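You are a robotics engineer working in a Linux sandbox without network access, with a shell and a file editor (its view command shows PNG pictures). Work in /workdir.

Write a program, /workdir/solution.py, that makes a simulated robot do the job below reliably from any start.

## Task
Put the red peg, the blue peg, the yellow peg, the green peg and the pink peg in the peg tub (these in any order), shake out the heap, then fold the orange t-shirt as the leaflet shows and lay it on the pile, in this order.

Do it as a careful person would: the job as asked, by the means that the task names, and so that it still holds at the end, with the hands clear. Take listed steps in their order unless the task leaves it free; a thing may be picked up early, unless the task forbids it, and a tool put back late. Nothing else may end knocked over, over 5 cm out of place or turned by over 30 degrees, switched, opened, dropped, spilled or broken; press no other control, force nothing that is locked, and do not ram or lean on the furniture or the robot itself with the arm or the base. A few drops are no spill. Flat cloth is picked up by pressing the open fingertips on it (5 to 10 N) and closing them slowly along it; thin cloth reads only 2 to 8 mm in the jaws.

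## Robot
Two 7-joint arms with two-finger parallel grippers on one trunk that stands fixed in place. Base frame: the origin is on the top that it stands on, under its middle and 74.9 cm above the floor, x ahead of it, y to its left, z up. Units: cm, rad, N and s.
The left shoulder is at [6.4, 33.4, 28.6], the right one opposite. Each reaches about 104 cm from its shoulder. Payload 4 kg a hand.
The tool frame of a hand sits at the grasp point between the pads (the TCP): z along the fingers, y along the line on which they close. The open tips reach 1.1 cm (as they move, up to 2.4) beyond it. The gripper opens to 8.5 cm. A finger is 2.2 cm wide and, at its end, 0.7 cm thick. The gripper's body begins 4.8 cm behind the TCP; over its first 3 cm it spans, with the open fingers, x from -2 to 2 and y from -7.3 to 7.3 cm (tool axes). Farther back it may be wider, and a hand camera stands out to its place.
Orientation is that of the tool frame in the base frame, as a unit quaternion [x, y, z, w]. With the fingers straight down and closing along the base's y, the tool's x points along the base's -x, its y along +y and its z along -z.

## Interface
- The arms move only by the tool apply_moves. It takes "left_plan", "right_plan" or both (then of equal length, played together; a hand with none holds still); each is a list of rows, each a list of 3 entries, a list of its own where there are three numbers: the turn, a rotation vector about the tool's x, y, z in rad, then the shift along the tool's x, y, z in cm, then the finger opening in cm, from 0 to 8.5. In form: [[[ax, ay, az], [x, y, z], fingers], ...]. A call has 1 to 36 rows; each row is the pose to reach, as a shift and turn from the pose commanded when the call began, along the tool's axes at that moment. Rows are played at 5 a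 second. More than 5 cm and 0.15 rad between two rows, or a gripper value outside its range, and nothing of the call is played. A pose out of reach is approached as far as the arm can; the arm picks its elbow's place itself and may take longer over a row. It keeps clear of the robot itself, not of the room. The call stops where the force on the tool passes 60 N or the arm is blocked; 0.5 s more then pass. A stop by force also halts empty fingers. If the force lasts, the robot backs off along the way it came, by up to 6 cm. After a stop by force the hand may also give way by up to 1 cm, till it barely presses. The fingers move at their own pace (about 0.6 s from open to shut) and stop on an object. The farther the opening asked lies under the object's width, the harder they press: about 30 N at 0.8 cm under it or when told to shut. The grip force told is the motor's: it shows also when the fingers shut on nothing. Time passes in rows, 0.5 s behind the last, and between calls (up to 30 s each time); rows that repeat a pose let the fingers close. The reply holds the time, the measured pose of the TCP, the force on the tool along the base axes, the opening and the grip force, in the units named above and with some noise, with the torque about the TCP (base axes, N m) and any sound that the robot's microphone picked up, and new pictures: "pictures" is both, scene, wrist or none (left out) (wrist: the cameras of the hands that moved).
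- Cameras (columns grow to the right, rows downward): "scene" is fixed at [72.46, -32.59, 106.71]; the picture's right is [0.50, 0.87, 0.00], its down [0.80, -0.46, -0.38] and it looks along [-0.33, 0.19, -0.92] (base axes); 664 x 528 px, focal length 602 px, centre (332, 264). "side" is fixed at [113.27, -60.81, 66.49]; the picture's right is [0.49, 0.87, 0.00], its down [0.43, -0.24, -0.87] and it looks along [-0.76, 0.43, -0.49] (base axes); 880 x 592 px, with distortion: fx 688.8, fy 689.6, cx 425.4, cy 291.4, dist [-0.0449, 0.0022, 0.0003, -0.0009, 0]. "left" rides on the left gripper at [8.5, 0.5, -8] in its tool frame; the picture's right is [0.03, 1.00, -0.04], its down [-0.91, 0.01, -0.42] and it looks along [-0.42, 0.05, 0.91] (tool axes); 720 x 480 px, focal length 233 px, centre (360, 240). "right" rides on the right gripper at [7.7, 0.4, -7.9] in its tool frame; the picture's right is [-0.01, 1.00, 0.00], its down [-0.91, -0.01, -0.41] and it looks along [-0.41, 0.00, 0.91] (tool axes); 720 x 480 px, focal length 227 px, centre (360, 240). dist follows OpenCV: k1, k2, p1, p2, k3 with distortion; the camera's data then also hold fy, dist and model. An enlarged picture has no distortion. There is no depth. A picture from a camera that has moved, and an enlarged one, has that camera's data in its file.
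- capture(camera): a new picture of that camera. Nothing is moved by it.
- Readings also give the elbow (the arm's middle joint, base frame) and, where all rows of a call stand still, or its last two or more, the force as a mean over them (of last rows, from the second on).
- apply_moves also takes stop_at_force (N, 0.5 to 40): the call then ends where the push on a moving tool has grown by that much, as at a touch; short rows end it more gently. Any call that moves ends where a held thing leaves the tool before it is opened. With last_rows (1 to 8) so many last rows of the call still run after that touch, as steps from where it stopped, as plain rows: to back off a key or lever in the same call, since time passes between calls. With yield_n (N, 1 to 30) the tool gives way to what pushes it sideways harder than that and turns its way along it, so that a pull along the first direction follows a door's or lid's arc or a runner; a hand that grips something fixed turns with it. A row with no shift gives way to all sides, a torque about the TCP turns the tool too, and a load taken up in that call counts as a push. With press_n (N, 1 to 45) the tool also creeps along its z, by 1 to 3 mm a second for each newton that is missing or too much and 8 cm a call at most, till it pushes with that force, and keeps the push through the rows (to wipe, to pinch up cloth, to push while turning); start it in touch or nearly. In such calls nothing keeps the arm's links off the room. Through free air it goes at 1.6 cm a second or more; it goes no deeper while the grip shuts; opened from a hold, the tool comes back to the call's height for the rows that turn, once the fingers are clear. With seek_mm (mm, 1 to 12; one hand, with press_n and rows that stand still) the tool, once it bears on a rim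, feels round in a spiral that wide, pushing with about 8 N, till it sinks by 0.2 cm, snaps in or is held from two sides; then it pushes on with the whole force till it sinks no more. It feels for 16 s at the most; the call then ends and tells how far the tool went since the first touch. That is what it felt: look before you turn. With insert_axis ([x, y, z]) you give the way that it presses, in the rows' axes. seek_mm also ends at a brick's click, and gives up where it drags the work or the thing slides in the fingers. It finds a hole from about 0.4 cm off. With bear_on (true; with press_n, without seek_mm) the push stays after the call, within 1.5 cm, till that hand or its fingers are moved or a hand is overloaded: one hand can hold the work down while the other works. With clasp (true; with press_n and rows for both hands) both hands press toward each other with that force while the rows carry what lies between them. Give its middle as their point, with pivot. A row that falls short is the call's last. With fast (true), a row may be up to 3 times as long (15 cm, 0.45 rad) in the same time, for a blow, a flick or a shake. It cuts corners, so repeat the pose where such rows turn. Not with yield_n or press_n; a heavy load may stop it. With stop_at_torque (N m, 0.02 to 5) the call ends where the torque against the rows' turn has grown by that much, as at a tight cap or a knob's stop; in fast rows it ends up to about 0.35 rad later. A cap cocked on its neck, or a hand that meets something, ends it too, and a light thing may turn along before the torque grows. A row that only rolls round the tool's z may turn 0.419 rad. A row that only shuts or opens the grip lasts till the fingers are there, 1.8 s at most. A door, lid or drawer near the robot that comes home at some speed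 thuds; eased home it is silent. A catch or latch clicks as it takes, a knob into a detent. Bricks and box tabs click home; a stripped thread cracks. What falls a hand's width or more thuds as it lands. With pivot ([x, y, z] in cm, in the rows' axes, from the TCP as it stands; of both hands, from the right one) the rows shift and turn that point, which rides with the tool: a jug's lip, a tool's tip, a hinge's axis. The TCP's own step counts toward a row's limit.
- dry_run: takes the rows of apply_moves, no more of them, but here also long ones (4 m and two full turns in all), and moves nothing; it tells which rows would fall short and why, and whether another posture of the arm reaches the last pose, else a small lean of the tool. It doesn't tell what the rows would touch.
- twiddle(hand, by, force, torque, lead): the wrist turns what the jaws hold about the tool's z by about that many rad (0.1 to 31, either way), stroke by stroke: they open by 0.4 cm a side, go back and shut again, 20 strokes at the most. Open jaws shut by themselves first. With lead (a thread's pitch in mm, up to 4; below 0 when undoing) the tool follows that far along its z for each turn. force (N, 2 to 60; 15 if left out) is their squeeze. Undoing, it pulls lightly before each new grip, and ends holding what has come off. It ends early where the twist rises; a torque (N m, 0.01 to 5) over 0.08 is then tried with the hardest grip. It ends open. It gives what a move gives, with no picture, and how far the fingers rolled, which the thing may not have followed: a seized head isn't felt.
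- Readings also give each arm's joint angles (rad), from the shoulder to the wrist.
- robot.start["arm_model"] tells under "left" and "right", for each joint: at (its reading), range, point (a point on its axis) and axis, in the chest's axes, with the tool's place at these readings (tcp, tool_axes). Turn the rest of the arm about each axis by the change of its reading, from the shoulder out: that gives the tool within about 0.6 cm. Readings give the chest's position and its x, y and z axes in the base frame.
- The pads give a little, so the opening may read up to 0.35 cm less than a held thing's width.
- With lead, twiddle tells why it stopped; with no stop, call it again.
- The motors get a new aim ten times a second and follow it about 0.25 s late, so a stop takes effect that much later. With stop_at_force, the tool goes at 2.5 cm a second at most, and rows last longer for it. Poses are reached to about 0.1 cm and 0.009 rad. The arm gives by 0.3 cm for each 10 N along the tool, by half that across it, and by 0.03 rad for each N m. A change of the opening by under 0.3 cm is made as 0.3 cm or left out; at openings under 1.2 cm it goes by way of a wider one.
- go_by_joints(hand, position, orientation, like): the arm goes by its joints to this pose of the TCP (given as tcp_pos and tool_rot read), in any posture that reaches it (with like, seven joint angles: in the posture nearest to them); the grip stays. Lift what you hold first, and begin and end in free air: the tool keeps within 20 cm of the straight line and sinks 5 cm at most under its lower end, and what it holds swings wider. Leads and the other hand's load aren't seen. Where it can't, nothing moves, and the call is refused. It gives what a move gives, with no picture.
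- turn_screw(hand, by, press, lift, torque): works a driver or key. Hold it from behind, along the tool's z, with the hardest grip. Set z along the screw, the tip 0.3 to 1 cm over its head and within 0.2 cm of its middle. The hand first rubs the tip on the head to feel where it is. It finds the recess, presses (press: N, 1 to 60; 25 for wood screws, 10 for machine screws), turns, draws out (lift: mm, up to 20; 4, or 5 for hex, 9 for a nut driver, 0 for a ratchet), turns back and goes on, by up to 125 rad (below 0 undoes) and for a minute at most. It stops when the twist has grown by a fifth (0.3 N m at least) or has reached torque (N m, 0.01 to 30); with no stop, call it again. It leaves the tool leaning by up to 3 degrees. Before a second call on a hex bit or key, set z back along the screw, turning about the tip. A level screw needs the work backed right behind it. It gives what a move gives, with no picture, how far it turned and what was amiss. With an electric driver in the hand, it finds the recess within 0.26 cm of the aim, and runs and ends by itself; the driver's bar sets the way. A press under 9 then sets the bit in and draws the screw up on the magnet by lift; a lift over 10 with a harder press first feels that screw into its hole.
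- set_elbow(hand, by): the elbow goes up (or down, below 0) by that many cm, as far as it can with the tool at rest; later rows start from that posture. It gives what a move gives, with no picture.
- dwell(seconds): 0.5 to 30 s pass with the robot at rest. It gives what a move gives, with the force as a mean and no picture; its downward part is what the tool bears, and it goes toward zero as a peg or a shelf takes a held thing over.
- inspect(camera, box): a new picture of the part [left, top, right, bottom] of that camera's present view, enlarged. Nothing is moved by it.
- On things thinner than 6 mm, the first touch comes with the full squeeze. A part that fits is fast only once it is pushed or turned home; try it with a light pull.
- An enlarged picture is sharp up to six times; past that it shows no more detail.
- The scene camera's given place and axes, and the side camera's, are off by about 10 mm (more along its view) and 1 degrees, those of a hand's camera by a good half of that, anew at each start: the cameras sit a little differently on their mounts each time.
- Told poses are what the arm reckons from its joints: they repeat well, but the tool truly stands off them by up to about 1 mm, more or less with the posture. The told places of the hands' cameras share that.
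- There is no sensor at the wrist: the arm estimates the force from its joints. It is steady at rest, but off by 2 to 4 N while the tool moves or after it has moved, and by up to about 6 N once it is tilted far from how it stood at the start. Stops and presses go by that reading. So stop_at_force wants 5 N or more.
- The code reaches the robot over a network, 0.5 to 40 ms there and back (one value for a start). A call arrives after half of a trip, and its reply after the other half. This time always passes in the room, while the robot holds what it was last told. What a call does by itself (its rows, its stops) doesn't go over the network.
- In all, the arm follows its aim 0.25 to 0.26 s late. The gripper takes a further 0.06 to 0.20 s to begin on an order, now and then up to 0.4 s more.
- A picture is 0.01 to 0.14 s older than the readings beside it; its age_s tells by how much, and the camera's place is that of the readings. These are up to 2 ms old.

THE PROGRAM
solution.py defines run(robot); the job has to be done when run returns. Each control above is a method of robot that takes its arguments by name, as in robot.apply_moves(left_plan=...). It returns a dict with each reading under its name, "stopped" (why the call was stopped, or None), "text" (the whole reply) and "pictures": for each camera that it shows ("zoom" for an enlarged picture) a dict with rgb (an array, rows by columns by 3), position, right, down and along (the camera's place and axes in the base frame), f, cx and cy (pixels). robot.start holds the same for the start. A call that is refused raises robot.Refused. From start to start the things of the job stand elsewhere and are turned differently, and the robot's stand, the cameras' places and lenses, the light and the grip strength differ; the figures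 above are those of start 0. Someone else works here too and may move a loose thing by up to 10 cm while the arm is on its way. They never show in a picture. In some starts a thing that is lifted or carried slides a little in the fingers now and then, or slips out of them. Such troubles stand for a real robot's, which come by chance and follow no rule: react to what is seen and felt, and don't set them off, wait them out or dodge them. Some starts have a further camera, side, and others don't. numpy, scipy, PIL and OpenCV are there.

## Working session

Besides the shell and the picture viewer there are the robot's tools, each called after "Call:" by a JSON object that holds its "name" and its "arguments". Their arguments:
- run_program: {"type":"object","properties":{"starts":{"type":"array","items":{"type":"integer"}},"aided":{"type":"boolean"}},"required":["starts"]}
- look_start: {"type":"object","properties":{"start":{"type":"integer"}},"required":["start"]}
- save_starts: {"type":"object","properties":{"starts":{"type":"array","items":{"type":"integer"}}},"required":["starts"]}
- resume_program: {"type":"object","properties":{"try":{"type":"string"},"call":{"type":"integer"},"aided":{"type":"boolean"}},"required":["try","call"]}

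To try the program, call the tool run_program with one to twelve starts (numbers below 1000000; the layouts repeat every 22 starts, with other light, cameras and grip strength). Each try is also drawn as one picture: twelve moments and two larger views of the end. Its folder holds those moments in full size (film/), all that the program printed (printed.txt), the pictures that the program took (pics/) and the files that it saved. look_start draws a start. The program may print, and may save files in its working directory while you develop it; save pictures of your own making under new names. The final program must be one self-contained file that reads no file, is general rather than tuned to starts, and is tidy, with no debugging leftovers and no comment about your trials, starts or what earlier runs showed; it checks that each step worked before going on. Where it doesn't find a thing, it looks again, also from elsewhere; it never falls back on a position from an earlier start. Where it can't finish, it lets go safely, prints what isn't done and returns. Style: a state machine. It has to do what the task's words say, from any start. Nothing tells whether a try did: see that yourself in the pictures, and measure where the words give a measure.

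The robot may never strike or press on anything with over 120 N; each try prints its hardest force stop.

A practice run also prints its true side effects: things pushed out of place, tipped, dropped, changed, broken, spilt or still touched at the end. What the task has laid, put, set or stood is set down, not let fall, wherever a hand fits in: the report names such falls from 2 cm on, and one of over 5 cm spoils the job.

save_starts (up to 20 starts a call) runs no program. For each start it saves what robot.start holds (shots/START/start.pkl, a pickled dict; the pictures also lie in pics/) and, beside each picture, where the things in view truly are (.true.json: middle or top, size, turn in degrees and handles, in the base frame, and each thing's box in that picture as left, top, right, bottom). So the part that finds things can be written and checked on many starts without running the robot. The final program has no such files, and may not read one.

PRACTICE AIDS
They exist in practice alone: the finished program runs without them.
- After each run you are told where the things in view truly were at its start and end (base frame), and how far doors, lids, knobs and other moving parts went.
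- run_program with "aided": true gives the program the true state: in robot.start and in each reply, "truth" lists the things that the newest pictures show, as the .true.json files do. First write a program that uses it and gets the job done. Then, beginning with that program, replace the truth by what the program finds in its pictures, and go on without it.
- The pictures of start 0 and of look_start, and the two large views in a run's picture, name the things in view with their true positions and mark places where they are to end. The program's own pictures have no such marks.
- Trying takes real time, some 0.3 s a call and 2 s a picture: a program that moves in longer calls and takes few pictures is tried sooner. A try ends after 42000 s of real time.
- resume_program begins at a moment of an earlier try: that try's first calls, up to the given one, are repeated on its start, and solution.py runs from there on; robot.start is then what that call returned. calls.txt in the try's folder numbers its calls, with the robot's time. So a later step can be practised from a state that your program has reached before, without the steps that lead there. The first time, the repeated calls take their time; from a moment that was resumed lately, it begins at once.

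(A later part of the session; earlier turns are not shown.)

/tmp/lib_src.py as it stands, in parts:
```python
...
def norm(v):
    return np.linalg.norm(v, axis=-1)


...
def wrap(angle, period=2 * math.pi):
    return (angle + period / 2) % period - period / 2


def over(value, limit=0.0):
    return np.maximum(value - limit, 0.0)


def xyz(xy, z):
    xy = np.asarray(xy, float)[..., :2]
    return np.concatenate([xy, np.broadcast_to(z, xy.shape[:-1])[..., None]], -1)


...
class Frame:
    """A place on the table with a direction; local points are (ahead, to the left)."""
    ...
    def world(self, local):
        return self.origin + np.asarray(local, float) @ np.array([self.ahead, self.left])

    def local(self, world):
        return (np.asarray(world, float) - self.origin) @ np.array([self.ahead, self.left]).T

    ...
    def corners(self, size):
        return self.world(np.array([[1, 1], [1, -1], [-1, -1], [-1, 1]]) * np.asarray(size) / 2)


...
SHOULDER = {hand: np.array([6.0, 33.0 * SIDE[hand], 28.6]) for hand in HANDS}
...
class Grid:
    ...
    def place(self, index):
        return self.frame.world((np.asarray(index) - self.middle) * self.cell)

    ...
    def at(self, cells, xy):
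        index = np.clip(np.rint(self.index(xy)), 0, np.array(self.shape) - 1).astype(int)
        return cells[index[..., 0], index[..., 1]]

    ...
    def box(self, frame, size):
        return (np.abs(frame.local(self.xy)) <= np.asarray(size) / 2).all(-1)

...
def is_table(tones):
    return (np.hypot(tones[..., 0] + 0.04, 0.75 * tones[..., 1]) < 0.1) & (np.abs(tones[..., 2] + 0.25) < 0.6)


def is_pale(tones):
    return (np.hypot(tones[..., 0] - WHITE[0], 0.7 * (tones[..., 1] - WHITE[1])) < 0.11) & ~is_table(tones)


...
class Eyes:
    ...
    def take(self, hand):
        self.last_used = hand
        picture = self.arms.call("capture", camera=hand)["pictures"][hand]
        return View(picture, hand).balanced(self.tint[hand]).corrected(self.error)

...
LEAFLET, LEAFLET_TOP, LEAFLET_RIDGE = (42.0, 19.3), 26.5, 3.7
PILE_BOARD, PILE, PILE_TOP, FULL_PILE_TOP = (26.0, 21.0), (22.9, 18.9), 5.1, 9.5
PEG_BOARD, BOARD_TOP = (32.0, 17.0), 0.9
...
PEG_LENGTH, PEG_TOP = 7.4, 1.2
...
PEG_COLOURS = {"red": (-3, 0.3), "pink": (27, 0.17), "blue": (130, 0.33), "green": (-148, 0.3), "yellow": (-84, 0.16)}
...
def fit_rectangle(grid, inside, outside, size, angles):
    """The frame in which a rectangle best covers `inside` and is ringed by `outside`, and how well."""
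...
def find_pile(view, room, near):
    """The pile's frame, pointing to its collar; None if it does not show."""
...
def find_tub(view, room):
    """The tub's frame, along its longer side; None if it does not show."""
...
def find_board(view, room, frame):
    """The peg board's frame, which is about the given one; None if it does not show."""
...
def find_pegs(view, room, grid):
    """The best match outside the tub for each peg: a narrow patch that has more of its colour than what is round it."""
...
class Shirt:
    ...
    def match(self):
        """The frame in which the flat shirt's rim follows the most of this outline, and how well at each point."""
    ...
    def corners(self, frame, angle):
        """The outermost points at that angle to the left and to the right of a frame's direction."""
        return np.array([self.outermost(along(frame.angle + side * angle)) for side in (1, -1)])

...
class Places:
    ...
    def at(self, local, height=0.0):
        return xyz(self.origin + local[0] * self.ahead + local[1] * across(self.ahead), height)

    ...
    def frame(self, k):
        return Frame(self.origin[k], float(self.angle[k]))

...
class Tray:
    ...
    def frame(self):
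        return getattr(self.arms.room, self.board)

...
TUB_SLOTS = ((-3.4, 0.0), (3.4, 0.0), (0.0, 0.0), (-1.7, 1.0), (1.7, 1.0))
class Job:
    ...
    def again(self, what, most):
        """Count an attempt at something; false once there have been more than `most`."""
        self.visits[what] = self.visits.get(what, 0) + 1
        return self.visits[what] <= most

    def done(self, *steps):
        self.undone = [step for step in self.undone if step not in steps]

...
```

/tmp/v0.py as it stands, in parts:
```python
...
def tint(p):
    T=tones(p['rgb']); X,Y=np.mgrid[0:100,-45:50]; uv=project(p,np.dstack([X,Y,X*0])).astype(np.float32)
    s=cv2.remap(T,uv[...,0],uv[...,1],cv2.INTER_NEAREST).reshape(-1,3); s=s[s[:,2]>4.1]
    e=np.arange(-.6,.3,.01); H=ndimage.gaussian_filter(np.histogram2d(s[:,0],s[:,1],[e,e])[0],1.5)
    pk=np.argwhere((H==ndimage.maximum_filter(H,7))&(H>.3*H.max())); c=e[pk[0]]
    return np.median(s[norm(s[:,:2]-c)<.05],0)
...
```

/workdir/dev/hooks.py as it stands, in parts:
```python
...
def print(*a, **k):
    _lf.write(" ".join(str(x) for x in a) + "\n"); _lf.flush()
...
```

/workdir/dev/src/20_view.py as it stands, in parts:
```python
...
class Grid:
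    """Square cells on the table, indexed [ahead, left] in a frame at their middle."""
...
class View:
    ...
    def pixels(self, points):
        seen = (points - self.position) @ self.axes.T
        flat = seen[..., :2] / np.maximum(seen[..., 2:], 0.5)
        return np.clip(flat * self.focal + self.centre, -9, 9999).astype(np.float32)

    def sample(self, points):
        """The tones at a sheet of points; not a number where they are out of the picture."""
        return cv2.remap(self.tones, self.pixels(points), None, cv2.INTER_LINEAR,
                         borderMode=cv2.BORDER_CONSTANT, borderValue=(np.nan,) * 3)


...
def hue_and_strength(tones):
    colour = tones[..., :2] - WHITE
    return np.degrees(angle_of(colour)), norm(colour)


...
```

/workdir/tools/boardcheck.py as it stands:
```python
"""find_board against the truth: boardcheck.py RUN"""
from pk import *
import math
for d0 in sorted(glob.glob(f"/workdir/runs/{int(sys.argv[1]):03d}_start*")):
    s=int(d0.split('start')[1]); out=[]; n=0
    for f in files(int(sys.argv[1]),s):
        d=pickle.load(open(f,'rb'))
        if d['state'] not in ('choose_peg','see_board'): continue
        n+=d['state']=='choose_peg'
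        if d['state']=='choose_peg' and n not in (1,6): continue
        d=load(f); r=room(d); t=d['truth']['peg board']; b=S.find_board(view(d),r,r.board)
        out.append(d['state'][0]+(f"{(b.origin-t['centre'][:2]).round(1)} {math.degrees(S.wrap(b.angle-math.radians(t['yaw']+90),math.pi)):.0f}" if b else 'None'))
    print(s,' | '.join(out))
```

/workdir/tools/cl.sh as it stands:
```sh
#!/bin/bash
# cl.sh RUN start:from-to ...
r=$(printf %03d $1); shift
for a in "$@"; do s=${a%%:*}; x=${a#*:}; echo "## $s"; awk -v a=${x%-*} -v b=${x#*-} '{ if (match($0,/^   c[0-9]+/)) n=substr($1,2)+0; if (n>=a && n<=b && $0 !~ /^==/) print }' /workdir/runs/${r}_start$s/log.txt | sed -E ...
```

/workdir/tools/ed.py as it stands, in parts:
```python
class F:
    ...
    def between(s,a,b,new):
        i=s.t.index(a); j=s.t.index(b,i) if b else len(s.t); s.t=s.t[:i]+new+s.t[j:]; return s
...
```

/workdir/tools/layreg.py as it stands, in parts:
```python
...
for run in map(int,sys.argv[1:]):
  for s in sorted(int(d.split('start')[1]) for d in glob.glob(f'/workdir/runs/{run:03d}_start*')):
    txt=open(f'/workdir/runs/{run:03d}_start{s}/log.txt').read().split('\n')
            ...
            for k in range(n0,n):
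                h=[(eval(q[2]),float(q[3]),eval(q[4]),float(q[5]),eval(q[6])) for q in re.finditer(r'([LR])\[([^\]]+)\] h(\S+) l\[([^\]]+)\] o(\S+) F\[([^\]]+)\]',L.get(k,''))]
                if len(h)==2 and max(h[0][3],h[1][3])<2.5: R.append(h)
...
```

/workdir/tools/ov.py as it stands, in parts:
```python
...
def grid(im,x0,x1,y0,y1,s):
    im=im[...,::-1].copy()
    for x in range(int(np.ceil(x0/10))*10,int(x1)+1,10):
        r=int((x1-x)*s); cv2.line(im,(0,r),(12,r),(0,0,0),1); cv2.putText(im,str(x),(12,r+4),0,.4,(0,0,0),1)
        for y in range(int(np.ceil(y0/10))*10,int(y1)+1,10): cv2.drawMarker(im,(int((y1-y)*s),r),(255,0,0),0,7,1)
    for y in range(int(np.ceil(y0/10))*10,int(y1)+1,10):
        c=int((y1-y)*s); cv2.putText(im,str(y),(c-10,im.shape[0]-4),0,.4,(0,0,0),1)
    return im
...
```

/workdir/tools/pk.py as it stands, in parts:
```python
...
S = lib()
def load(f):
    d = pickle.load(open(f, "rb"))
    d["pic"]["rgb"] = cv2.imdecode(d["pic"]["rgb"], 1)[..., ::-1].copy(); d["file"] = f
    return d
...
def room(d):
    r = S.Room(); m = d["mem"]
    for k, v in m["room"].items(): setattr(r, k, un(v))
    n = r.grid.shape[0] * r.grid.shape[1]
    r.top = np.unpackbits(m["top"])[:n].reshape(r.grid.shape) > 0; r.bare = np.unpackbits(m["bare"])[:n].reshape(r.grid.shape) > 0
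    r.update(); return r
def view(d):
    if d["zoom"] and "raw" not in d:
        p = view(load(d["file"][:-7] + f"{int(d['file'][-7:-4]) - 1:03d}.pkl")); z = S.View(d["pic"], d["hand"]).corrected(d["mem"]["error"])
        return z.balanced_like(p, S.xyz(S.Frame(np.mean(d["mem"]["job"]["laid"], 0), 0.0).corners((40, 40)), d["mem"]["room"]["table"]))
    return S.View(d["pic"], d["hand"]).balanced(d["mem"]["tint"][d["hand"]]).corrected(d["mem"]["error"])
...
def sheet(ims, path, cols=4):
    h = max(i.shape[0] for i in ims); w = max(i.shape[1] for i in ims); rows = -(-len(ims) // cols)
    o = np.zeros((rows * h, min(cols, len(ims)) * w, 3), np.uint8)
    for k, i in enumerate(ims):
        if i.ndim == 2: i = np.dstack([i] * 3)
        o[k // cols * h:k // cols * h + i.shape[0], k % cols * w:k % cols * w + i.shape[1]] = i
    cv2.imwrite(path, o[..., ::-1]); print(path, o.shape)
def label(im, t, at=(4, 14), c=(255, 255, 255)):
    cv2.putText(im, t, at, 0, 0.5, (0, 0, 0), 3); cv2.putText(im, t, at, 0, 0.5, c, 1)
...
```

```bash
cd /workdir && cat > /tmp/t.py <<'E'
import sys; sys.path.insert(0,'/workdir/tools')
from pk import *
ims=[]
for s,c in ((101,18),(101,33),(101,49),(101,79),(101,99),(99,89)):
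    d=load(f"/workdir/runs/037_start{s}/p{c:03d}.pkl"); v=view(d); r=room(d)
    r.tub=S.find_tub(v,r) or r.tub
    P=S.find_pegs(v,r,S.Grid(r.board,(76,66),0.2))
    def tone(p):
        t=np.median(v.sample(S.xyz(p.frame.world([[(a,b) for a in (-2,-1.2,1.2,2) for b in(-.2,.2)]]),1.3+r.table))[0],0); h,st=S.hue_and_strength(t); return f"h{h:.0f} s{st:.2f} l{t[2]:.2f} L{p.length:.1f}"
    print(s,c,d['hand'],v.tint.round(2),{k:tone(p) for k,p in P.items()}, d['mem']['job']['stowed'])
    im=v.rgb.copy()
    for p in P.values(): q=tuple(map(int,v.pixels(S.xyz(p.frame.origin,1.0)))); cv2.circle(im,q,16,(255,0,0),1); label(im,p.colour[0],(q[0]+16,q[1]))
    label(im,f"{s}:{c}"); ims.append(cv2.resize(im[:420],None,fx=0.66,fy=0.66,interpolation=cv2.INTER_AREA))
sheet(ims,'/workdir/view/a.png',3)
E
python3 /tmp/t.py; sed -n '1,/^def is_lit/p' dev/src/20_view.py | sed -n '/def balanced(/,/def corrected/p;/^WHITE/,$p;/def sample/,/^$/p'
```

```text
101 18 right [-0.05 -0.03  5.22] {'green': 'h-151 s0.77 l-0.33 L7.3', 'yellow': 'h-95 s0.41 l0.25 L7.6', 'red': 'h-26 s0.52 l-0.43 L7.4', 'blue': 'h127 s0.30 l-0.16 L6.8', 'pink': 'h11 s0.22 l-0.06 L7.5'} set()
101 33 right [-0.05 -0.03  5.29] {'green': 'h-150 s0.78 l-0.36 L7.3', 'yellow': 'h-101 s0.39 l0.23 L7.4', 'red': 'h-28 s0.50 l-0.41 L7.3', 'pink': 'h19 s0.18 l-0.03 L7.5'} {'blue'}
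101 49 right [-0.05 -0.03  5.15] {'green': 'h-150 s0.69 l-0.61 L7.2', 'yellow': 'h-89 s0.83 l0.12 L7.4', 'red': 'h13 s0.32 l-0.03 L7.4'} {'blue', 'red'}
101 79 right [-0.05 -0.04  5.21] {'red': 'h11 s0.37 l-0.24 L7.4'} {'blue', 'green', 'yellow'}
101 99 left [-0.15 -0.03  5.43] {'yellow': 'h-68 s0.32 l-0.65 L5.8'} {'blue', 'green', 'yellow', 'pink'}
99 89 left [-0.1  -0.14  5.04] {} {'blue', 'green', 'red', 'pink'}
/workdir/view/a.png (554, 1425, 3)
    def balanced(self, guess):
        """Take the table's tones, which are about the given ones, as the zero of the tones."""
        tones = self.tones[::5, ::5].reshape(-1, 3) + self.tint
        tones = tones[(norm(tones[:, :2] - guess[:2]) < 0.04) & (tones[:, 2] > 4.1)]
        tint = np.float32(np.median(tones, 0) if len(tones) > 300 else guess)
        self.tones, self.tint = self.tones + (self.tint - tint), tint
        return self

    def balanced_like(self, other, corners):
        """Balance a picture that has a colour cast of its own by another view of the same four-sided patch."""
        patch = np.linspace(np.linspace(*corners[:2], 30), np.linspace(*corners[:1:-1], 30), 30)
        return self.balanced(np.nanmedian(self.sample(patch) - other.sample(patch), (0, 1)))

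    def corrected(self, errors):
    def sample(self, points):
        """The tones at a sheet of points; not a number where they are out of the picture."""
        return cv2.remap(self.tones, self.pixels(points), None, cv2.INTER_LINEAR,
                         borderMode=cv2.BORDER_CONSTANT, borderValue=(np.nan,) * 3)

WHITE = np.array([0.13, 0.06])


def is_table(tones):
    return (np.hypot(tones[..., 0] + 0.04, 0.75 * tones[..., 1]) < 0.1) & (np.abs(tones[..., 2] + 0.25) < 0.6)


def is_pale(tones):
    return (np.hypot(tones[..., 0] - WHITE[0], 0.7 * (tones[..., 1] - WHITE[1])) < 0.11) & ~is_table(tones)


def is_lit(tones):
```

View /workdir/view/a.png

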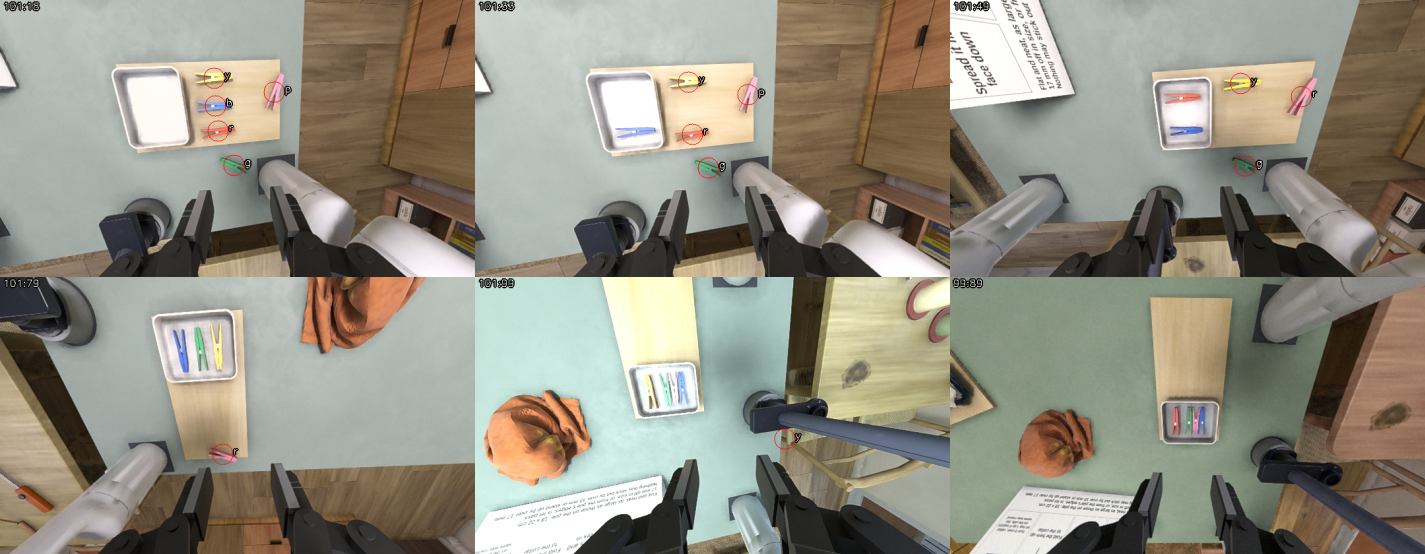

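```bash
cd /workdir && python3 - <<'E'
import sys; sys.path.insert(0,'tools'); from ed import F
with F('25') as f:
    f.rep('''    length: float

''','''    length: float

    @property
    def whole(self):
        return abs(self.length - PEG_LENGTH) < 1

''')
    f.rep("            pegs[peg.colour] = peg\n    return pegs\n","            pegs[peg.colour] = peg\n    return list(pegs.values())\n")
with F('50') as f:
    f.rep("        self.stowed = set()\n","        self.stowed, self.peg_places = 0, []\n")
    f.between('''        if not self.again("look for pegs", 5):''','''        doubts = self''','''        if not self.again("look for pegs", 5):
            return self.survey if self.again("search for pegs", 1) else self.study_pile
''')
    f.between("        self.pegs = {colour: peg for","    def take_peg",'''        self.pegs, all_in = find_pegs(view, room, Grid(room.board, (76, 66), 0.2)), self.stowed >= len(PEG_COLOURS)
        left = [peg for peg in self.pegs if self.tries(peg) < (6 if peg.whole and not all_in else 2)
                and (not all_in or peg.whole and norm(peg.frame.origin - room.board.origin) < 30)]
        if tub and all_in and not left:
            self.done("put the pegs in the tub")
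            return self.study_pile
        if not (tub and left):
            return self.choose_peg
        self.peg = min(left, key=lambda p: self.tries(p) + 1.5 * (not p.whole) + norm(p.frame.origin - tub.origin) / 50)
        self.peg_places.append(self.peg.frame.origin)
        self.visits["look for pegs"] *= not self.peg.whole
        return self.take_peg if self.again("peg", 22) else self.stop

    def tries(self, peg):
        """How often a hand has gone for a peg at that place."""
        return sum(norm(place - peg.frame.origin) < 3 for place in self.peg_places)

''')
    f.rep('''        arms, peg = self.arms, self.peg
        self.again(peg.colour, 0)
        others = [other for other in self.pegs.values() if other is not peg]
''','''        arms, peg = self.arms, self.peg
        others = [other for other in self.pegs if other is not peg]
''')
    f.rep("self.visits[peg.colour] < 3 else","self.tries(self.peg) < 3 else")
    f.rep('''            aimed, peg = peg, find_pegs(self.eyes.take(hand), self.room, Grid(peg.frame, (30, 30), 0.1)).get(peg.colour)
            if not peg:
''','''            aimed, seen = peg, find_pegs(self.eyes.take(hand), self.room, Grid(peg.frame, (30, 30), 0.1))
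            peg = min(seen, key=lambda p: norm(p.frame.origin - aimed.frame.origin), default=None)
            if not peg or norm(peg.frame.origin - aimed.frame.origin) > (12 if peg.colour == aimed.colour else 2.5):
''')
    f.rep("room, slot = self.room, TUB_SLOTS[min(len(self.stowed), 4)][0]","room, slot = self.room, TUB_SLOTS[min(self.stowed, 4)][0]")
    f.rep("TUB_SLOTS[min(len(self.stowed), 4)][1]","TUB_SLOTS[min(self.stowed, 4)][1]")
    f.rep("        self.stowed.add(self.peg.colour)\n","        self.stowed += 1\n        self.visits[\"look for pegs\"] = 0\n")
E
W=170 tools/cl.sh 37 107:$(grep -m1 '== make_room' runs/037_start107/log.txt | sed 's/.* c//')-125 | grep -v 'capture\|set_elb' | head -20; W=170 tools/cl.sh 37 103:197-204 103:214-220 | grep -v capture
```

```text
## 107
room {'table': np.float64(-0.5627287690502757), 'leaflet': ([-12.6, 28.1], 90), 'pile': ([30.6, 47.1], 192), 'board': ([29.1, -18.1], -1), 'tub': ([19.3, -17.8], -90), 'h
c93 m14 L[38.7,-5.9,9.7] h-106 l[6,-9] o0.0 F[-1,-1,2] R[38.2,-30.6,10] h89 l[-0,0] o0.0 F[1,-1,1]
c94 m5 L[38.7,-6,-0.4] h-106 l[6,-8] o0.0 F[-1,-1,0] R[38.4,-30.4,-0.4] h89 l[-8,0] o0.0 F[0,-1,1]
c95 m2 L[38.7,-8.2,-0.4] h-106 l[6,-8] o0.0 F[-0,1,0] R[38.4,-28.3,-0.3] h89 l[-8,0] o0.0 F[1,-2,-1]
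c96 m5 L[38.8,-8.5,-0.4] h-106 l[6,-7] o0.0 F[-1,12,6] R[38.3,-28,-0.4] h89 l[-8,-0] o0.0 F[1,-16,3]
c97 m20 L[45,-27.3,-0.7] h-91 l[24,-4] o0.0 F[-4,17,5] sw7 R[49.7,-46.1,-0.4] h104 l[-7,-3] o0.0 F[4,-14,-0]
c98 m1 L[44.4,-26.5,-0.4] h-91 l[24,-4] o0.0 F[0,-0,0] sw8 R[50.1,-47.1,-0.6] h104 l[-7,-3] o0.0 F[0,-0,-0]
c99 m4 L[44.1,-25.1,10] h-90 l[16,-6] o0.0 F[1,-1,1] R[50.5,-48.7,9.9] h105 l[0,-0] o0.0 F[-0,-1,-1]
bench {1: (23.9, [10.5, 3.5], 20), -1: (27.4, [36.5, 31.5], 260)}
c100 m14 L[41.8,44.1,35.7] h-45 l[-0,-0] o3.0 F[-1,-1,1] R[32,-46,25.7] h105 l[-0,0] o3.99 F[1,-1,-0]
c102 m10 R[51.4,-44.1,33.9] h105 l[0,-0] o3.99 F[1,-0,-1]
c104 m4 R[37.2,-47.3,28.7] h105 l[-15,3] o3.99 F[1,-1,1]
c106 m10 R[48.9,-44.6,41.9] h90 l[0,-0] o3.99 F[0,-1,-1]
c108 m5 R[39.9,-47.3,33.9] h105 l[-0,-0] o3.99 F[1,0,0]
make_room: the board is not to be seen
c110 m1 L[41.8,44.1,36] h-45 l[-0,-0] o2.7 F[1,0,-0] R[39.9,-47.2,34.3] h105 l[-0,-0] o2.81 F[1,-0,-0]
c111 m2 L[40.1,49.9,39] h-45 l[0,-0] o2.7 F[0,-2,2] R[37.5,-52.8,37.3] h105 l[0,-0] o2.81 F[1,-1,-0]
c112 m4 L[41.9,43.9,36] h-45 l[-0,-0] o3.0 F[-0,0,1] R[42.1,-43.9,35.9] h90 l[-0,-0] o3.08 F[1,-1,0]
c113 m8 R[48.6,-44.5,25] h105 l[-15,1] o3.99 F[0,-1,0]
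## 103
c197 m15 L[89.4,3.4,10.2] h-83 l[34,-10] o0.0 F[4,-1,2] R[93.8,-29.8,10.4] h82 l[34,2] o0.0 F[0,0,3]
c198 dwell
c199 m5 L[89.2,3.6,-0.2] h-83 l[40,-2] o0.0 F[4,-2,-1] R[93.4,-29.7,-0.2] h97 l[32,4] o0.0 F[-1,1,-0]
c200 m2 L[89.7,1.2,-0.2] h-83 l[41,-1] o0.0 F[3,-2,-0] R[93.2,-27.4,-0.3] h97 l[32,4] o0.0 F[-1,-0,-1]
c201 m5 L[89.9,1.1,-0.2] h-82 l[40,0] o0.0 F[0,11,2] R[93,-27.3,-0.3] h96 l[32,3] o0.0 F[2,-13,1]
c202 m36 L[83.6,13.2,0.4] h-137 l[18,-10] o0.0 F[5,-1,3] R[63.8,7.7,0] h28 l[5,3] o0.0 F[0,1,2]
c203 m5 L[83,16.3,0.4] h-143 l[15,-9] o0.0 F[9,-2,9] R[60.6,8,-0.4] h22 l[6,3] o0.0 F[-1,1,0]
c204 m1 L[84.5,17,0.4] h-143 l[15,-10] o0.0 F[1,-1,9] R[58.8,7.4,-0.3] h22 l[6,3] o0.0 F[2,1,2]
## 103
c214 m4 L[75.9,14.9,30.8] h-60 l[23,-8] o4.0 F[3,-3,-3]
pile [83.4, 5.4] 37.0 true [83.6, 5.4, 3.5] -53.0
c216 m12 L[67.2,11.1,10] h-53 l[11,-1] o0.0 F[1,-1,0] R[84.4,-11.8,9.4] h-53 l[23,9] o0.0 F[0,2,1]
c217 m5 L[67.2,11.2,-0.2] h-53 l[4,-5] o0.0 F[3,-1,1] R[84.3,-11.8,-0.2] h-53 l[17,5] o0.0 F[0,2,2]
c218 m2 L[68.5,9.4,-0.3] h-53 l[4,-5] o0.0 F[2,-1,0] R[83,-9.8,-0.3] h-53 l[16,5] o0.0 F[0,-1,1]
c219 m5 L[69.9,7.4,-0.2] h-53 l[3,-5] o0.0 F[-4,6,3] R[81.7,-8.4,-0.1] h-53 l[17,4] o0.0 F[5,-5,1]
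c220 m1 L[68.9,8.6,-0.1] h-53 l[3,-5] o0.0 F[4,-0,0] R[82.6,-9.3,-0.3] h-53 l[16,4] o0.0 F[-1,-0,0]
```

```bash
cd /workdir && cat > /tmp/t.py <<'E'
import sys; sys.path.insert(0,'/workdir/tools')
from pk import *
ims=[]
for s,c in ((107,101),(107,103),(107,109),(103,196),(103,215),(103,243)):
    d=load(f"/workdir/runs/037_start{s}/p{c:03d}.pkl"); v=view(d); r=room(d); im=v.rgb.copy()
    if s==107:
        t=v.sample(S.xyz(r.board.world([[(a,b) for a in (0,5,10) for b in (-5,0,5)]]),r.table+0.9))[0]; print(c,v.tint.round(2),np.median(t,0).round(2))
        P=S.xyz(r.board.corners(S.PEG_BOARD),r.table+0.9)
    else: P=S.xyz((S.find_pile(v,r,r.pile) or r.pile).corners(S.PILE_BOARD),r.table+0.9); print(d['truth']['pile board']['centre'],d['truth']['pile board']['yaw'])
    cv2.polylines(im,[v.pixels(P).astype(np.int32)],True,(255,0,0),1)
    label(im,f"{s}:{c}"); ims.append(im[20:350,130:590])
sheet(ims,'/workdir/view/a.png',3)
E
python3 /tmp/t.py;  W=170 tools/cl.sh 37 103:229-235 103:243-249 103:271-279| grep -v 'capture\|m1[0-9] '
```

```text
101 [-0.09 -0.15  4.95] [ 0.18 -0.1   0.34]
103 [-0.09 -0.15  4.95] [ 0.34 -0.16 -0.51]
109 [-0.09 -0.15  5.03] [ 0.17 -0.1   0.34]
[98.8, -12.0, -0.1] 5.0
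[85.3, 7.8, -0.1] -63.0
[85.9, 7.7, -0.1] -63.0
/workdir/view/a.png (660, 1380, 3)
## 103
pile [84.0, 5.3] 37.0 true [84.3, 5.5, 3.5] -55.0
c231 m5 L[67.8,11,-0.2] h-53 l[-0,-0] o0.0 F[2,-1,-0] R[85,-11.8,-0.2] h-53 l[19,14] o0.0 F[0,1,1]
c232 m2 L[69.2,9.1,-0.2] h-53 l[0,-0] o0.0 F[0,-2,3] R[83.5,-10,-0.2] h-53 l[19,14] o0.0 F[-0,1,1]
c233 m5 L[70.7,7.3,-0.2] h-53 l[-1,1] o0.0 F[-4,4,2] R[82.5,-8.4,-0.2] h-53 l[19,14] o0.0 F[5,-5,1]
c234 m1 L[69.5,8.6,-0] h-53 l[-1,1] o0.0 F[4,-3,-1] R[83.3,-9.4,-0.4] h-54 l[19,14] o0.0 F[1,0,2]
c235 m4 L[68,11,10.1] h-53 l[0,-0] o0.0 F[3,-2,-1] R[85,-12.2,10.2] h-53 l[19,14] o0.0 F[0,2,1]
fetch_pile: the hands did not hold the board
## 103
pile [84.7, 5.4] 37.0 true [84.8, 5.5, 3.5] -55.0
c245 m5 L[68.5,11,-0.2] h-53 l[0,0] o0.0 F[3,-1,2] R[85.7,-11.8,-0.2] h-53 l[19,14] o0.0 F[1,1,2]
c246 m2 L[69.8,9.2,-0.2] h-53 l[-0,-0] o0.0 F[-0,-0,3] R[84.3,-9.9,-0.3] h-53 l[19,14] o0.0 F[1,1,1]
c247 m5 L[71.2,7.4,-0.2] h-53 l[-0,0] o0.0 F[-2,2,6] R[83.1,-8.2,-0.2] h-53 l[19,14] o0.0 F[2,-0,1]
c248 m1 L[70,9,-0.2] h-53 l[0,0] o0.0 F[1,-1,1] R[84.3,-9.6,-0.2] h-53 l[19,14] o0.0 F[-0,1,0]
c249 m4 L[68.4,10.9,10.2] h-53 l[0,0] o0.0 F[3,-1,-1] R[85.6,-11.9,10] h-53 l[19,15] o0.0 F[1,2,1]
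fetch_pile: the hands did not hold the board
## 103
pile [87.1, 5.6] 36.0 true [87.3, 5.9, 3.5] -56.0
c273 m5 L[71.1,11.5,-0.1] h-54 l[0,-0] o0.0 F[2,-1,1] R[87.8,-11.5,-0.2] h-54 l[23,9] o0.0 F[0,1,0]
c274 m2 L[72.2,9.7,-0.3] h-54 l[0,-0] o0.0 F[-0,0,-0] R[86.4,-9.7,-0.2] h-54 l[23,9] o0.0 F[1,-0,1]
c275 m5 L[73.1,9,-0.3] h-54 l[-1,1] o0.0 F[-7,10,3] R[86.1,-9.5,-0.2] h-55 l[24,8] o0.0 F[9,-9,0]
c276 m20 L[71.5,15.3,-0.3] h-98 l[0,2] o0.0 F[6,17,-2] R[66.2,-7.1,-0] h-100 l[8,-3] o0.0 F[1,-17,7]
c277 m1 L[71.5,15.4,-0] h-98 l[-0,2] o0.0 F[1,-2,-1] R[65.5,-7.2,-0] h-100 l[8,-2] o0.0 F[2,2,4]
c278 m4 L[72.2,18,10.1] h-103 l[8,-2] o0.0 F[4,-1,0] R[65.5,-9.9,9.9] h-103 l[7,-2] o0.0 F[1,2,1]
```

View /workdir/view/a.png

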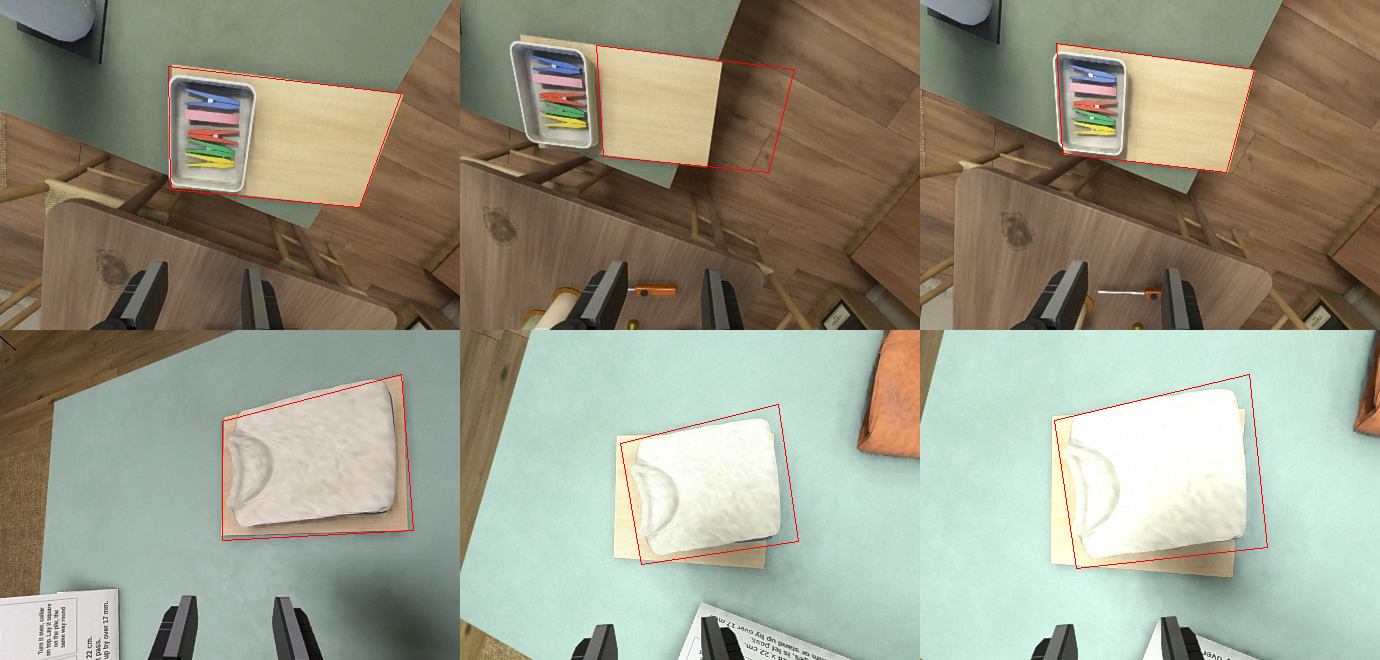

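```bash
cd /workdir && cat > tools/slip.py <<'E'
"""how far boards slip in the clasp: slip.py RUNS"""
import sys,re,math; sys.path.insert(0,'/workdir/tools')
from pk import *
def H(l): return [(np.array(eval(q[2])),float(q[3]),np.array(eval(q[4])),np.array(eval(q[6]))) for q in re.finditer(r'([LR])\[([^\]]+)\] h(\S+) l\[([^\]]+)\] o(\S+) F\[([^\]]+)\]',l)]
rows=[]
for run in map(int,sys.argv[1:]):
  for d0 in sorted(glob.glob(f'/workdir/runs/{run:03d}_start*')):
    txt=open(d0+'/log.txt').read().split('\n'); last=None; cl=[]
    for l in txt:
        m=re.match(r'   pile \[.*\] (\S+) true \[(.*)\] (\S+)',l)
        if m:
            a=math.radians(float(m[1])); now=S.Frame(np.array(eval(m[2]))[:2],a+S.wrap(math.radians(float(m[3])+90)-a,math.pi))
            if last and len(cl)>=2:
                A=last.local([h[0][:2] for h in cl[0]]); B=now.local([h[0][:2] for h in cl[-1]]); ax=1-np.argmax(np.abs(A[0]-A[1]))
                off=A[:,ax].mean(); sg=np.sign(off); mv=last.local(now.origin)
                rows.append((sg*(B[:,ax].mean()-off),f"{run}:{d0.split('start')[1]} ax{ax} off {abs(off):.1f} pull {sg*mv[ax]:.0f} side {mv[1-ax]:.0f} turn {math.degrees(S.wrap(now.angle-last.angle)):.0f} LR {(sg*(B-A)[:,ax]).round(1)} lean {[h[2].tolist() for h in cl[0]]}>{[h[2].tolist() for h in cl[-1]]} F {[round(S.norm(h[3][:2])) for h in cl[-1]]}",sg*mv[ax]))
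            last=now; cl=[]
        h=H(l)
        if len(h)==2 and ' o0.0 ' in l and max(h[0][0][2],h[1][0][2])<1.2 and min(S.norm(x[3][:2]) for x in h)>7: cl.append(h)
rows.sort(key=lambda r:-r[0]); print(len(rows))
for r in rows[:10]+rows[-3:]: print(f"{r[0]:.1f}",r[1].replace(', ',','))
X=np.array([(r[0],r[2]) for r in rows])
for a,b in ((-40,-10),(-10,10),(10,40)): k=(X[:,1]>a)&(X[:,1]<=b); print(a,b,k.sum(),np.percentile(X[k,0],[10,50,90]).round(1))
E
python3 tools/slip.py 35 36 37
```

```text
75
1.1 36:81 ax1 off 6.7 pull 23 side 17 turn -69 LR [1.4 0.8] lean [[40,1],[32,3]]>[[12,-2],[-1,-1]] F [22,18]
0.9 37:103 ax1 off 6.9 pull 20 side 19 turn -67 LR [1.2 0.5] lean [[40,3],[32,-1]]>[[17,-7],[3,3]] F [21,18]
0.8 35:71 ax1 off 6.6 pull 15 side -2 turn -50 LR [0.7 1. ] lean [[33,-5],[9,3]]>[[24,-12],[4,2]] F [20,17]
0.8 37:103 ax0 off 9.9 pull 0 side 1 turn 66 LR [-0.4  2. ] lean [[-1,-5],[9,3]]>[[3,-3],[9,14]] F [18,19]
0.6 35:85 ax0 off 9.2 pull -6 side 5 turn -13 LR [0.  1.2] lean [[-7,-7],[-1,5]]>[[-8,-5],[0,5]] F [20,18]
0.6 35:86 ax0 off 9.0 pull 5 side -7 turn 1 LR [-0.   1.2] lean [[-7,-6],[7,7]]>[[-7,-6],[-1,5]] F [15,18]
0.5 36:74 ax1 off 6.8 pull 7 side 22 turn -91 LR [0.7 0.4] lean [[22,10],[33,5]]>[[11,-2],[5,1]] F [19,19]
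0.5 36:74 ax1 off 6.7 pull -10 side -18 turn 18 LR [-0.2  1.2] lean [[7,4],[17,-2]]>[[16,5],[31,11]] F [18,15]
0.5 35:72 ax1 off 6.7 pull 21 side 8 turn 2 LR [0. 1.] lean [[22,-12],[7,-3]]>[[1,1],[0,-1]] F [18,18]
0.5 35:72 ax1 off 6.6 pull 29 side 4 turn 19 LR [-0.1  1.2] lean [[22,-11],[7,-3]]>[[0,-5],[0,-2]] F [19,19]
-0.5 36:81 ax1 off 7.1 pull -23 side 15 turn 72 LR [-1.2  0.2] lean [[18,-17],[4,2]]>[[39,8],[32,8]] F [18,15]
-0.6 36:77 ax1 off 7.3 pull -15 side 9 turn 92 LR [-1.6  0.4] lean [[19,-17],[-1,-1]]>[[24,0],[25,3]] F [18,16]
-1.8 37:103 ax1 off 6.8 pull -17 side 8 turn 36 LR [ 0.8 -4.4] lean [[13,-9],[-1,-1]]>[[40,0],[32,3]] F [8,12]
-40 -10 17 [-0.5 -0.1  0.3]
-10 10 47 [0.1 0.2 0.5]
10 40 11 [0.2 0.4 0.9]
```

```bash
cd /workdir && cat > tools/chain.py <<'E'
"""strip, packet and pile measures side by side: chain.py RUNS"""
import sys,re,glob,os,numpy as np
X=[]
for run in map(int,sys.argv[1:]):
  for d0 in sorted(glob.glob(f'/workdir/runs/{run:03d}_start*')):
    cur={}
    if not os.path.exists(d0+'/log.txt'): continue
    for l in open(d0+'/log.txt'):
        m=re.match(r'   M c(\d+) (\w+)',l)
        if not m: continue
        v={k:float(x) for k,x in re.findall(r'(\w+)=(\S+)',l)}
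        if m[2]=='judge': cur={}
        if m[2]=='fold_hem' or m[2] not in cur: cur[m[2]]=v; cur[m[2]]['c']=int(m[1])
        if m[2]=='check_pile' and len(cur)==4:
            j,a,b,c=(cur[k] for k in('judge','fold_hem','check_packet','check_pile')); cur={}
            r=dict(area=j['area'],off=a['off'],w=a['width'],w3=a['w3'],w20=a['w20'],w35=a['w35'],pw=b['width'],pl=b['length'],pout=b['out'],W=c['width'],L=c['length'],dv=c['dv'],du=c['du'],turn=c['turn'],edges=c['edges'],out=c['out'],collar=c.get('collar',np.nan))
            if os.environ.get('V'): print(run,d0.split('start')[1],*(f"{k} {x:.1f}" for k,x in r.items()))
            if c['edges']<5: X.append(list(r.values()))
X=np.array(X); print(len(X)); print('    ',*(f"{k:>6}" for k in r))
for n,v in (('mean',np.nanmean(X,0)),('sd',np.nanstd(X,0)),('min',np.nanmin(X,0)),('max',np.nanmax(X,0)),('~W',np.corrcoef(np.nan_to_num(X).T)[9]),('~w',np.corrcoef(np.nan_to_num(X).T)[2])): print(f"{n:4}",*(f"{x:6.1f}" if abs(x)>9 else f"{x:6.2f}" for x in v))
E
python3 tools/chain.py 35 36 37; W=200 tools/cl.sh 37 107:166-171; grep -n 'bench\|== make_room\|== see_board' runs/037_start107/log.txt | head -14 | cut -c1-100
```

```text
33
       area    off      w     w3    w20    w35     pw     pl   pout      W      L     dv     du   turn  edges    out collar
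mean 1354.4   0.10   17.8   16.6   18.1   17.8   18.2   22.2   0.56   18.7   22.7  -0.45   0.06   1.27   1.83   0.81   0.93
sd     27.5   0.36   0.54   0.82   0.63   0.81   0.83   0.53   0.25   1.15   0.70   0.59   0.75   3.72   0.87   0.47   0.66
min  1297.0  -0.56   16.7   13.5   17.0   16.3   16.7   21.2   0.18   16.3   20.3  -1.76  -2.31  -5.65   0.41   0.30   0.05
max  1409.0   0.82   19.0   18.1   19.7   19.4   20.1   23.9   1.21   20.6   23.6   0.59   1.33   10.4   4.05   1.68   2.57
~W    -0.16  -0.17   0.60  -0.04   0.60   0.39   0.66   0.27   0.18   1.00   0.44  -0.07  -0.02   0.04   0.26   0.20   0.33
~w    -0.13   0.01   1.00   0.12   0.93   0.76   0.81   0.25   0.06   0.60   0.06  -0.23  -0.09  -0.15   0.27  -0.05  -0.08
## 107
c166 m11 L[32.6,-0.5,37.6] h0 l[-0,0] o0.34 F[-1,-1,0] R[40.3,-43,38.2] h15 l[-0,-0] o0.23 F[0,0,1]
c167 dwell
c168 m4 L[31.8,3.8,37.9] h-0 l[-0,-0] o0.34 F[1,-5,2] R[41.1,-47.2,37.8] h15 l[-0,0] o0.27 F[-0,4,0]
c169 m8 L[31.7,3.8,38] h-0 l[-0,-0] o0.34 F[1,-4,1] R[41.1,-47.2,37.8] h15 l[-0,0] o0.27 F[0,4,-1]
c170 m15 L[17.1,0.3,1.2] h-0 l[0,0] o0.34 F[1,-2,0] sw6 R[26,-49.7,2.9] h15 l[-11,11] o0.23 F[-1,0,6] !! stopped in row 15 (right hand): the force on the tool passed its limit at 88 N
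shake_out: a move was stopped: stopped in row 15 (right hand): the force on the tool passed its limit at 88 N (the readings are from after the stop); the commanded pose is now the measured one
c171 m4 R[28.6,-40.6,6.2] h15 l[0,-1] o0.23 F[1,-1,0]
115:== make_room t=165.0 c92
123:   bench {1: (23.9, [10.5, 3.5], 20), -1: (27.4, [36.5, 31.5], 260)}
124:== make_room t=188.2 c99
125:== see_board t=188.2 c99
142:== make_room t=206.3 c112
143:== see_board t=206.3 c112
160:== make_room t=224.9 c125
161:== see_board t=224.9 c125
173:   bench {1: (7.1, [20.5, -22.5], 70), -1: (9.7, [24.5, -18.5], 80)}
452:== see_board t=713.2 c365
471:== see_board t=735.6 c379
490:== see_board t=755.1 c393
507:== see_board t=765.6 c399
525:== see_board t=782.6 c412
```

```bash
cd /workdir && python3 - <<'E'
import sys; sys.path.insert(0,'tools'); from ed import F
with F('25') as f:
    f.between("        wood &= ~grid.box(room.leaflet, LEAFLET) & ~grid.box(room.pile, PILE_BOARD)","    return frame if score > 0.75",'''        wood |= ndimage.binary_fill_holes(wood) & ~is_table(tones)
        wood &= ~grid.box(room.leaflet, LEAFLET) & ~grid.box(room.pile, PILE_BOARD)
        sure = wood * np.where(room.grid.at(room.top, grid.xy), 1 - 0.15 * is_pale(tones), 0.55)
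        frame, score = fit_rectangle(grid, sure, sure < 1, PEG_BOARD, frame.angle + np.radians(turns))
''')
with F('60') as f:
    f.rep('''        cost += 0.4 * np.max([over(3.5, self.room.grid.at(self.room.clear, places.at(point))) for point in low], 0) ** 2
''','''        free = np.minimum(self.room.clear, self.room.inland + 1)
        cost += 0.4 * np.max([over(3.5, self.room.grid.at(free, places.at(point))) for point in low], 0) ** 2
''')
with F('10') as f:
    f.rep("            cost += 4 * over(balls[:, 3], norm(over(outside))).sum(1)\n","            cost += 4 * over(balls[:, 3], norm(over(outside))).sum(1) + 0.4 * over(norm(points[:, 4] - SHOULDER[hand]), 69.0)\n")
with F('40') as f:
    f.rep("gap=0.0, height=0.15)","gap=0.0, height=0.05)")
E
cat > /tmp/t.py <<'E'
import sys; sys.path.insert(0,'/workdir/tools')
from pk import *
for c in (101,103,109,127,129):
    try: d=load(f"/workdir/runs/037_start107/p{c:03d}.pkl")
    except: continue
    r=room(d); b=S.find_board(view(d),r,r.board); print(c,b and b.origin.round(1),d['truth']['peg board']['centre'])
E
python3 /tmp/t.py; cd tools; for r in 35 37; do python3 boardcheck.py $r | grep ' s' | cut -c1-250; done; cd ..; ls dev; cat dev/cap3.py; ls dev/*.py | xargs wc -l | tail -12; grep -n '== lay_on_pile\|== fetch_pile' runs/037_start{96,98}/log.txt; sed -n '205,222p' runs/037_start96/calls.txt | cut -c1-80
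```

```text
101 [ 38.1 -39.2] [38.3, -39.3, -0.2]
103 [ 37.  -39.5] [38.3, -39.3, -0.2]
109 [ 37.6 -39.3] [38.3, -39.3, -0.2]
127 None [38.3, -39.3, -0.2]
129 None [38.3, -39.3, -0.2]
67 c[0.1 0.2] -0 | c[-0.2  0.1] -0 | s[-1.  -0.2] 0 | s[-1.2 -0.2] 0 | s[-0.2  0.1] 1
72 c[0.1 0.1] 0 | c[0.  0.1] 0 | s[ 0. -0.] 0 | s[ 0.1 -0.1] -0 | s[0.  0.1] -0
80 c[-0.   0.2] 1 | c[-0.1  0.2] 0 | s[-0.   0.1] -1
85 c[-0.3  0. ] -1 | c[-0.3  0.1] -1 | s[-1.  -0.2] -0 | s[-0.7 -0.2] -0 | s[-0.3  0. ] 0
86 c[-0.   0.3] 0 | c[-0.2  0. ] 0 | s[-1.   0.1] -1 | s[-2.   0.4] -0 | s[0.  0.4] -0
102 c[-0.2  0.2] 0 | c[-0.1  0.1] 0 | s[-0.9  0. ] -0 | s[-1. -0.] -0 | s[-0.1  0. ] -0
105 c[-0.1  0.1] 0 | c[0.3 0. ] 0 | s[-0.9 -0.3] 0 | s[-0.5 -0. ] 0 | s[0.1 0.2] -0
107 c[-0.1  0. ] 0 | c[-0.1  0.1] 0 | s[-0.2  0.1] -0 | s[-1.3 -0.2] 0 | s[-0.8  0. ] 0 | s[-1.1 -0.1] 0 | s[-0.7  0. ] 0 | s[-0.8 -0. ] 0 | s[-0.6  0.1] 0 | s[-1.4 -0.3] 0 | s[-0.5  0.2] 0 | s[-1.4 -0.2] 0 | sNone | sNone | sNone | sNone | sNone | s
108 c[-0.1  0. ] 1 | c[-0.  0.] 1 | s[-0.5  0.1] -1
111 c[-0.1  0.1] -0 | c[-0.4  0.2] -0 | s[-1.  -0.1] 0
aid1.py
base0.py
cap.py
cap2.py
cap3.py
e1.py
e10.py
e11.py
e12.py
e13.py
e14.py
e15.py
e16.py
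e17.py
e18.py
e2.py
e3.py
e4.py
e5.py
e6.py
e7.py
e8.py
e8b.py
e9.py
hang.py
hooks.py
rooms
src
style.py
upto_pegs.py


# ======== development cap
_logged2 = Arms.call
def _capped(self, control, **kw):
    if _S["t"] > 1000: raise RuntimeError("CAP")
    return _logged2(self, control, **kw)
Arms.call = _capped
   53 dev/e4.py
   21 dev/e5.py
   21 dev/e6.py
   16 dev/e7.py
   19 dev/e8.py
   11 dev/e8b.py
   12 dev/e9.py
   23 dev/hang.py
   72 dev/hooks.py
    8 dev/style.py
    4 dev/upto_pegs.py
  677 total
runs/037_start96/log.txt:251:== fetch_pile t=354.6 c198
runs/037_start96/log.txt:268:== lay_on_pile t=384.5 c210
runs/037_start98/log.txt:310:== fetch_pile t=469.5 c252
runs/037_start98/log.txt:328:== lay_on_pile t=502.5 c265
runs/037_start98/log.txt:502:== fetch_pile t=777.7 c405
runs/037_start98/log.txt:518:== lay_on_pile t=803.9 c416
205 372.9 s apply_moves
206 377.4 s apply_moves
207 378.9 s apply_moves
208 381.1 s apply_moves
209 384.5 s apply_moves
210 384.6 s capture
211 387.3 s apply_moves
212 387.3 s capture
213 387.4 s inspect
214 393.3 s apply_moves
215 394.7 s apply_moves
216 396.1 s apply_moves
217 402.7 s apply_moves
218 406.5 s apply_moves
219 407.7 s apply_moves
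220 409.1 s apply_moves
221 410.2 s apply_moves
222 413.9 s apply_moves
```

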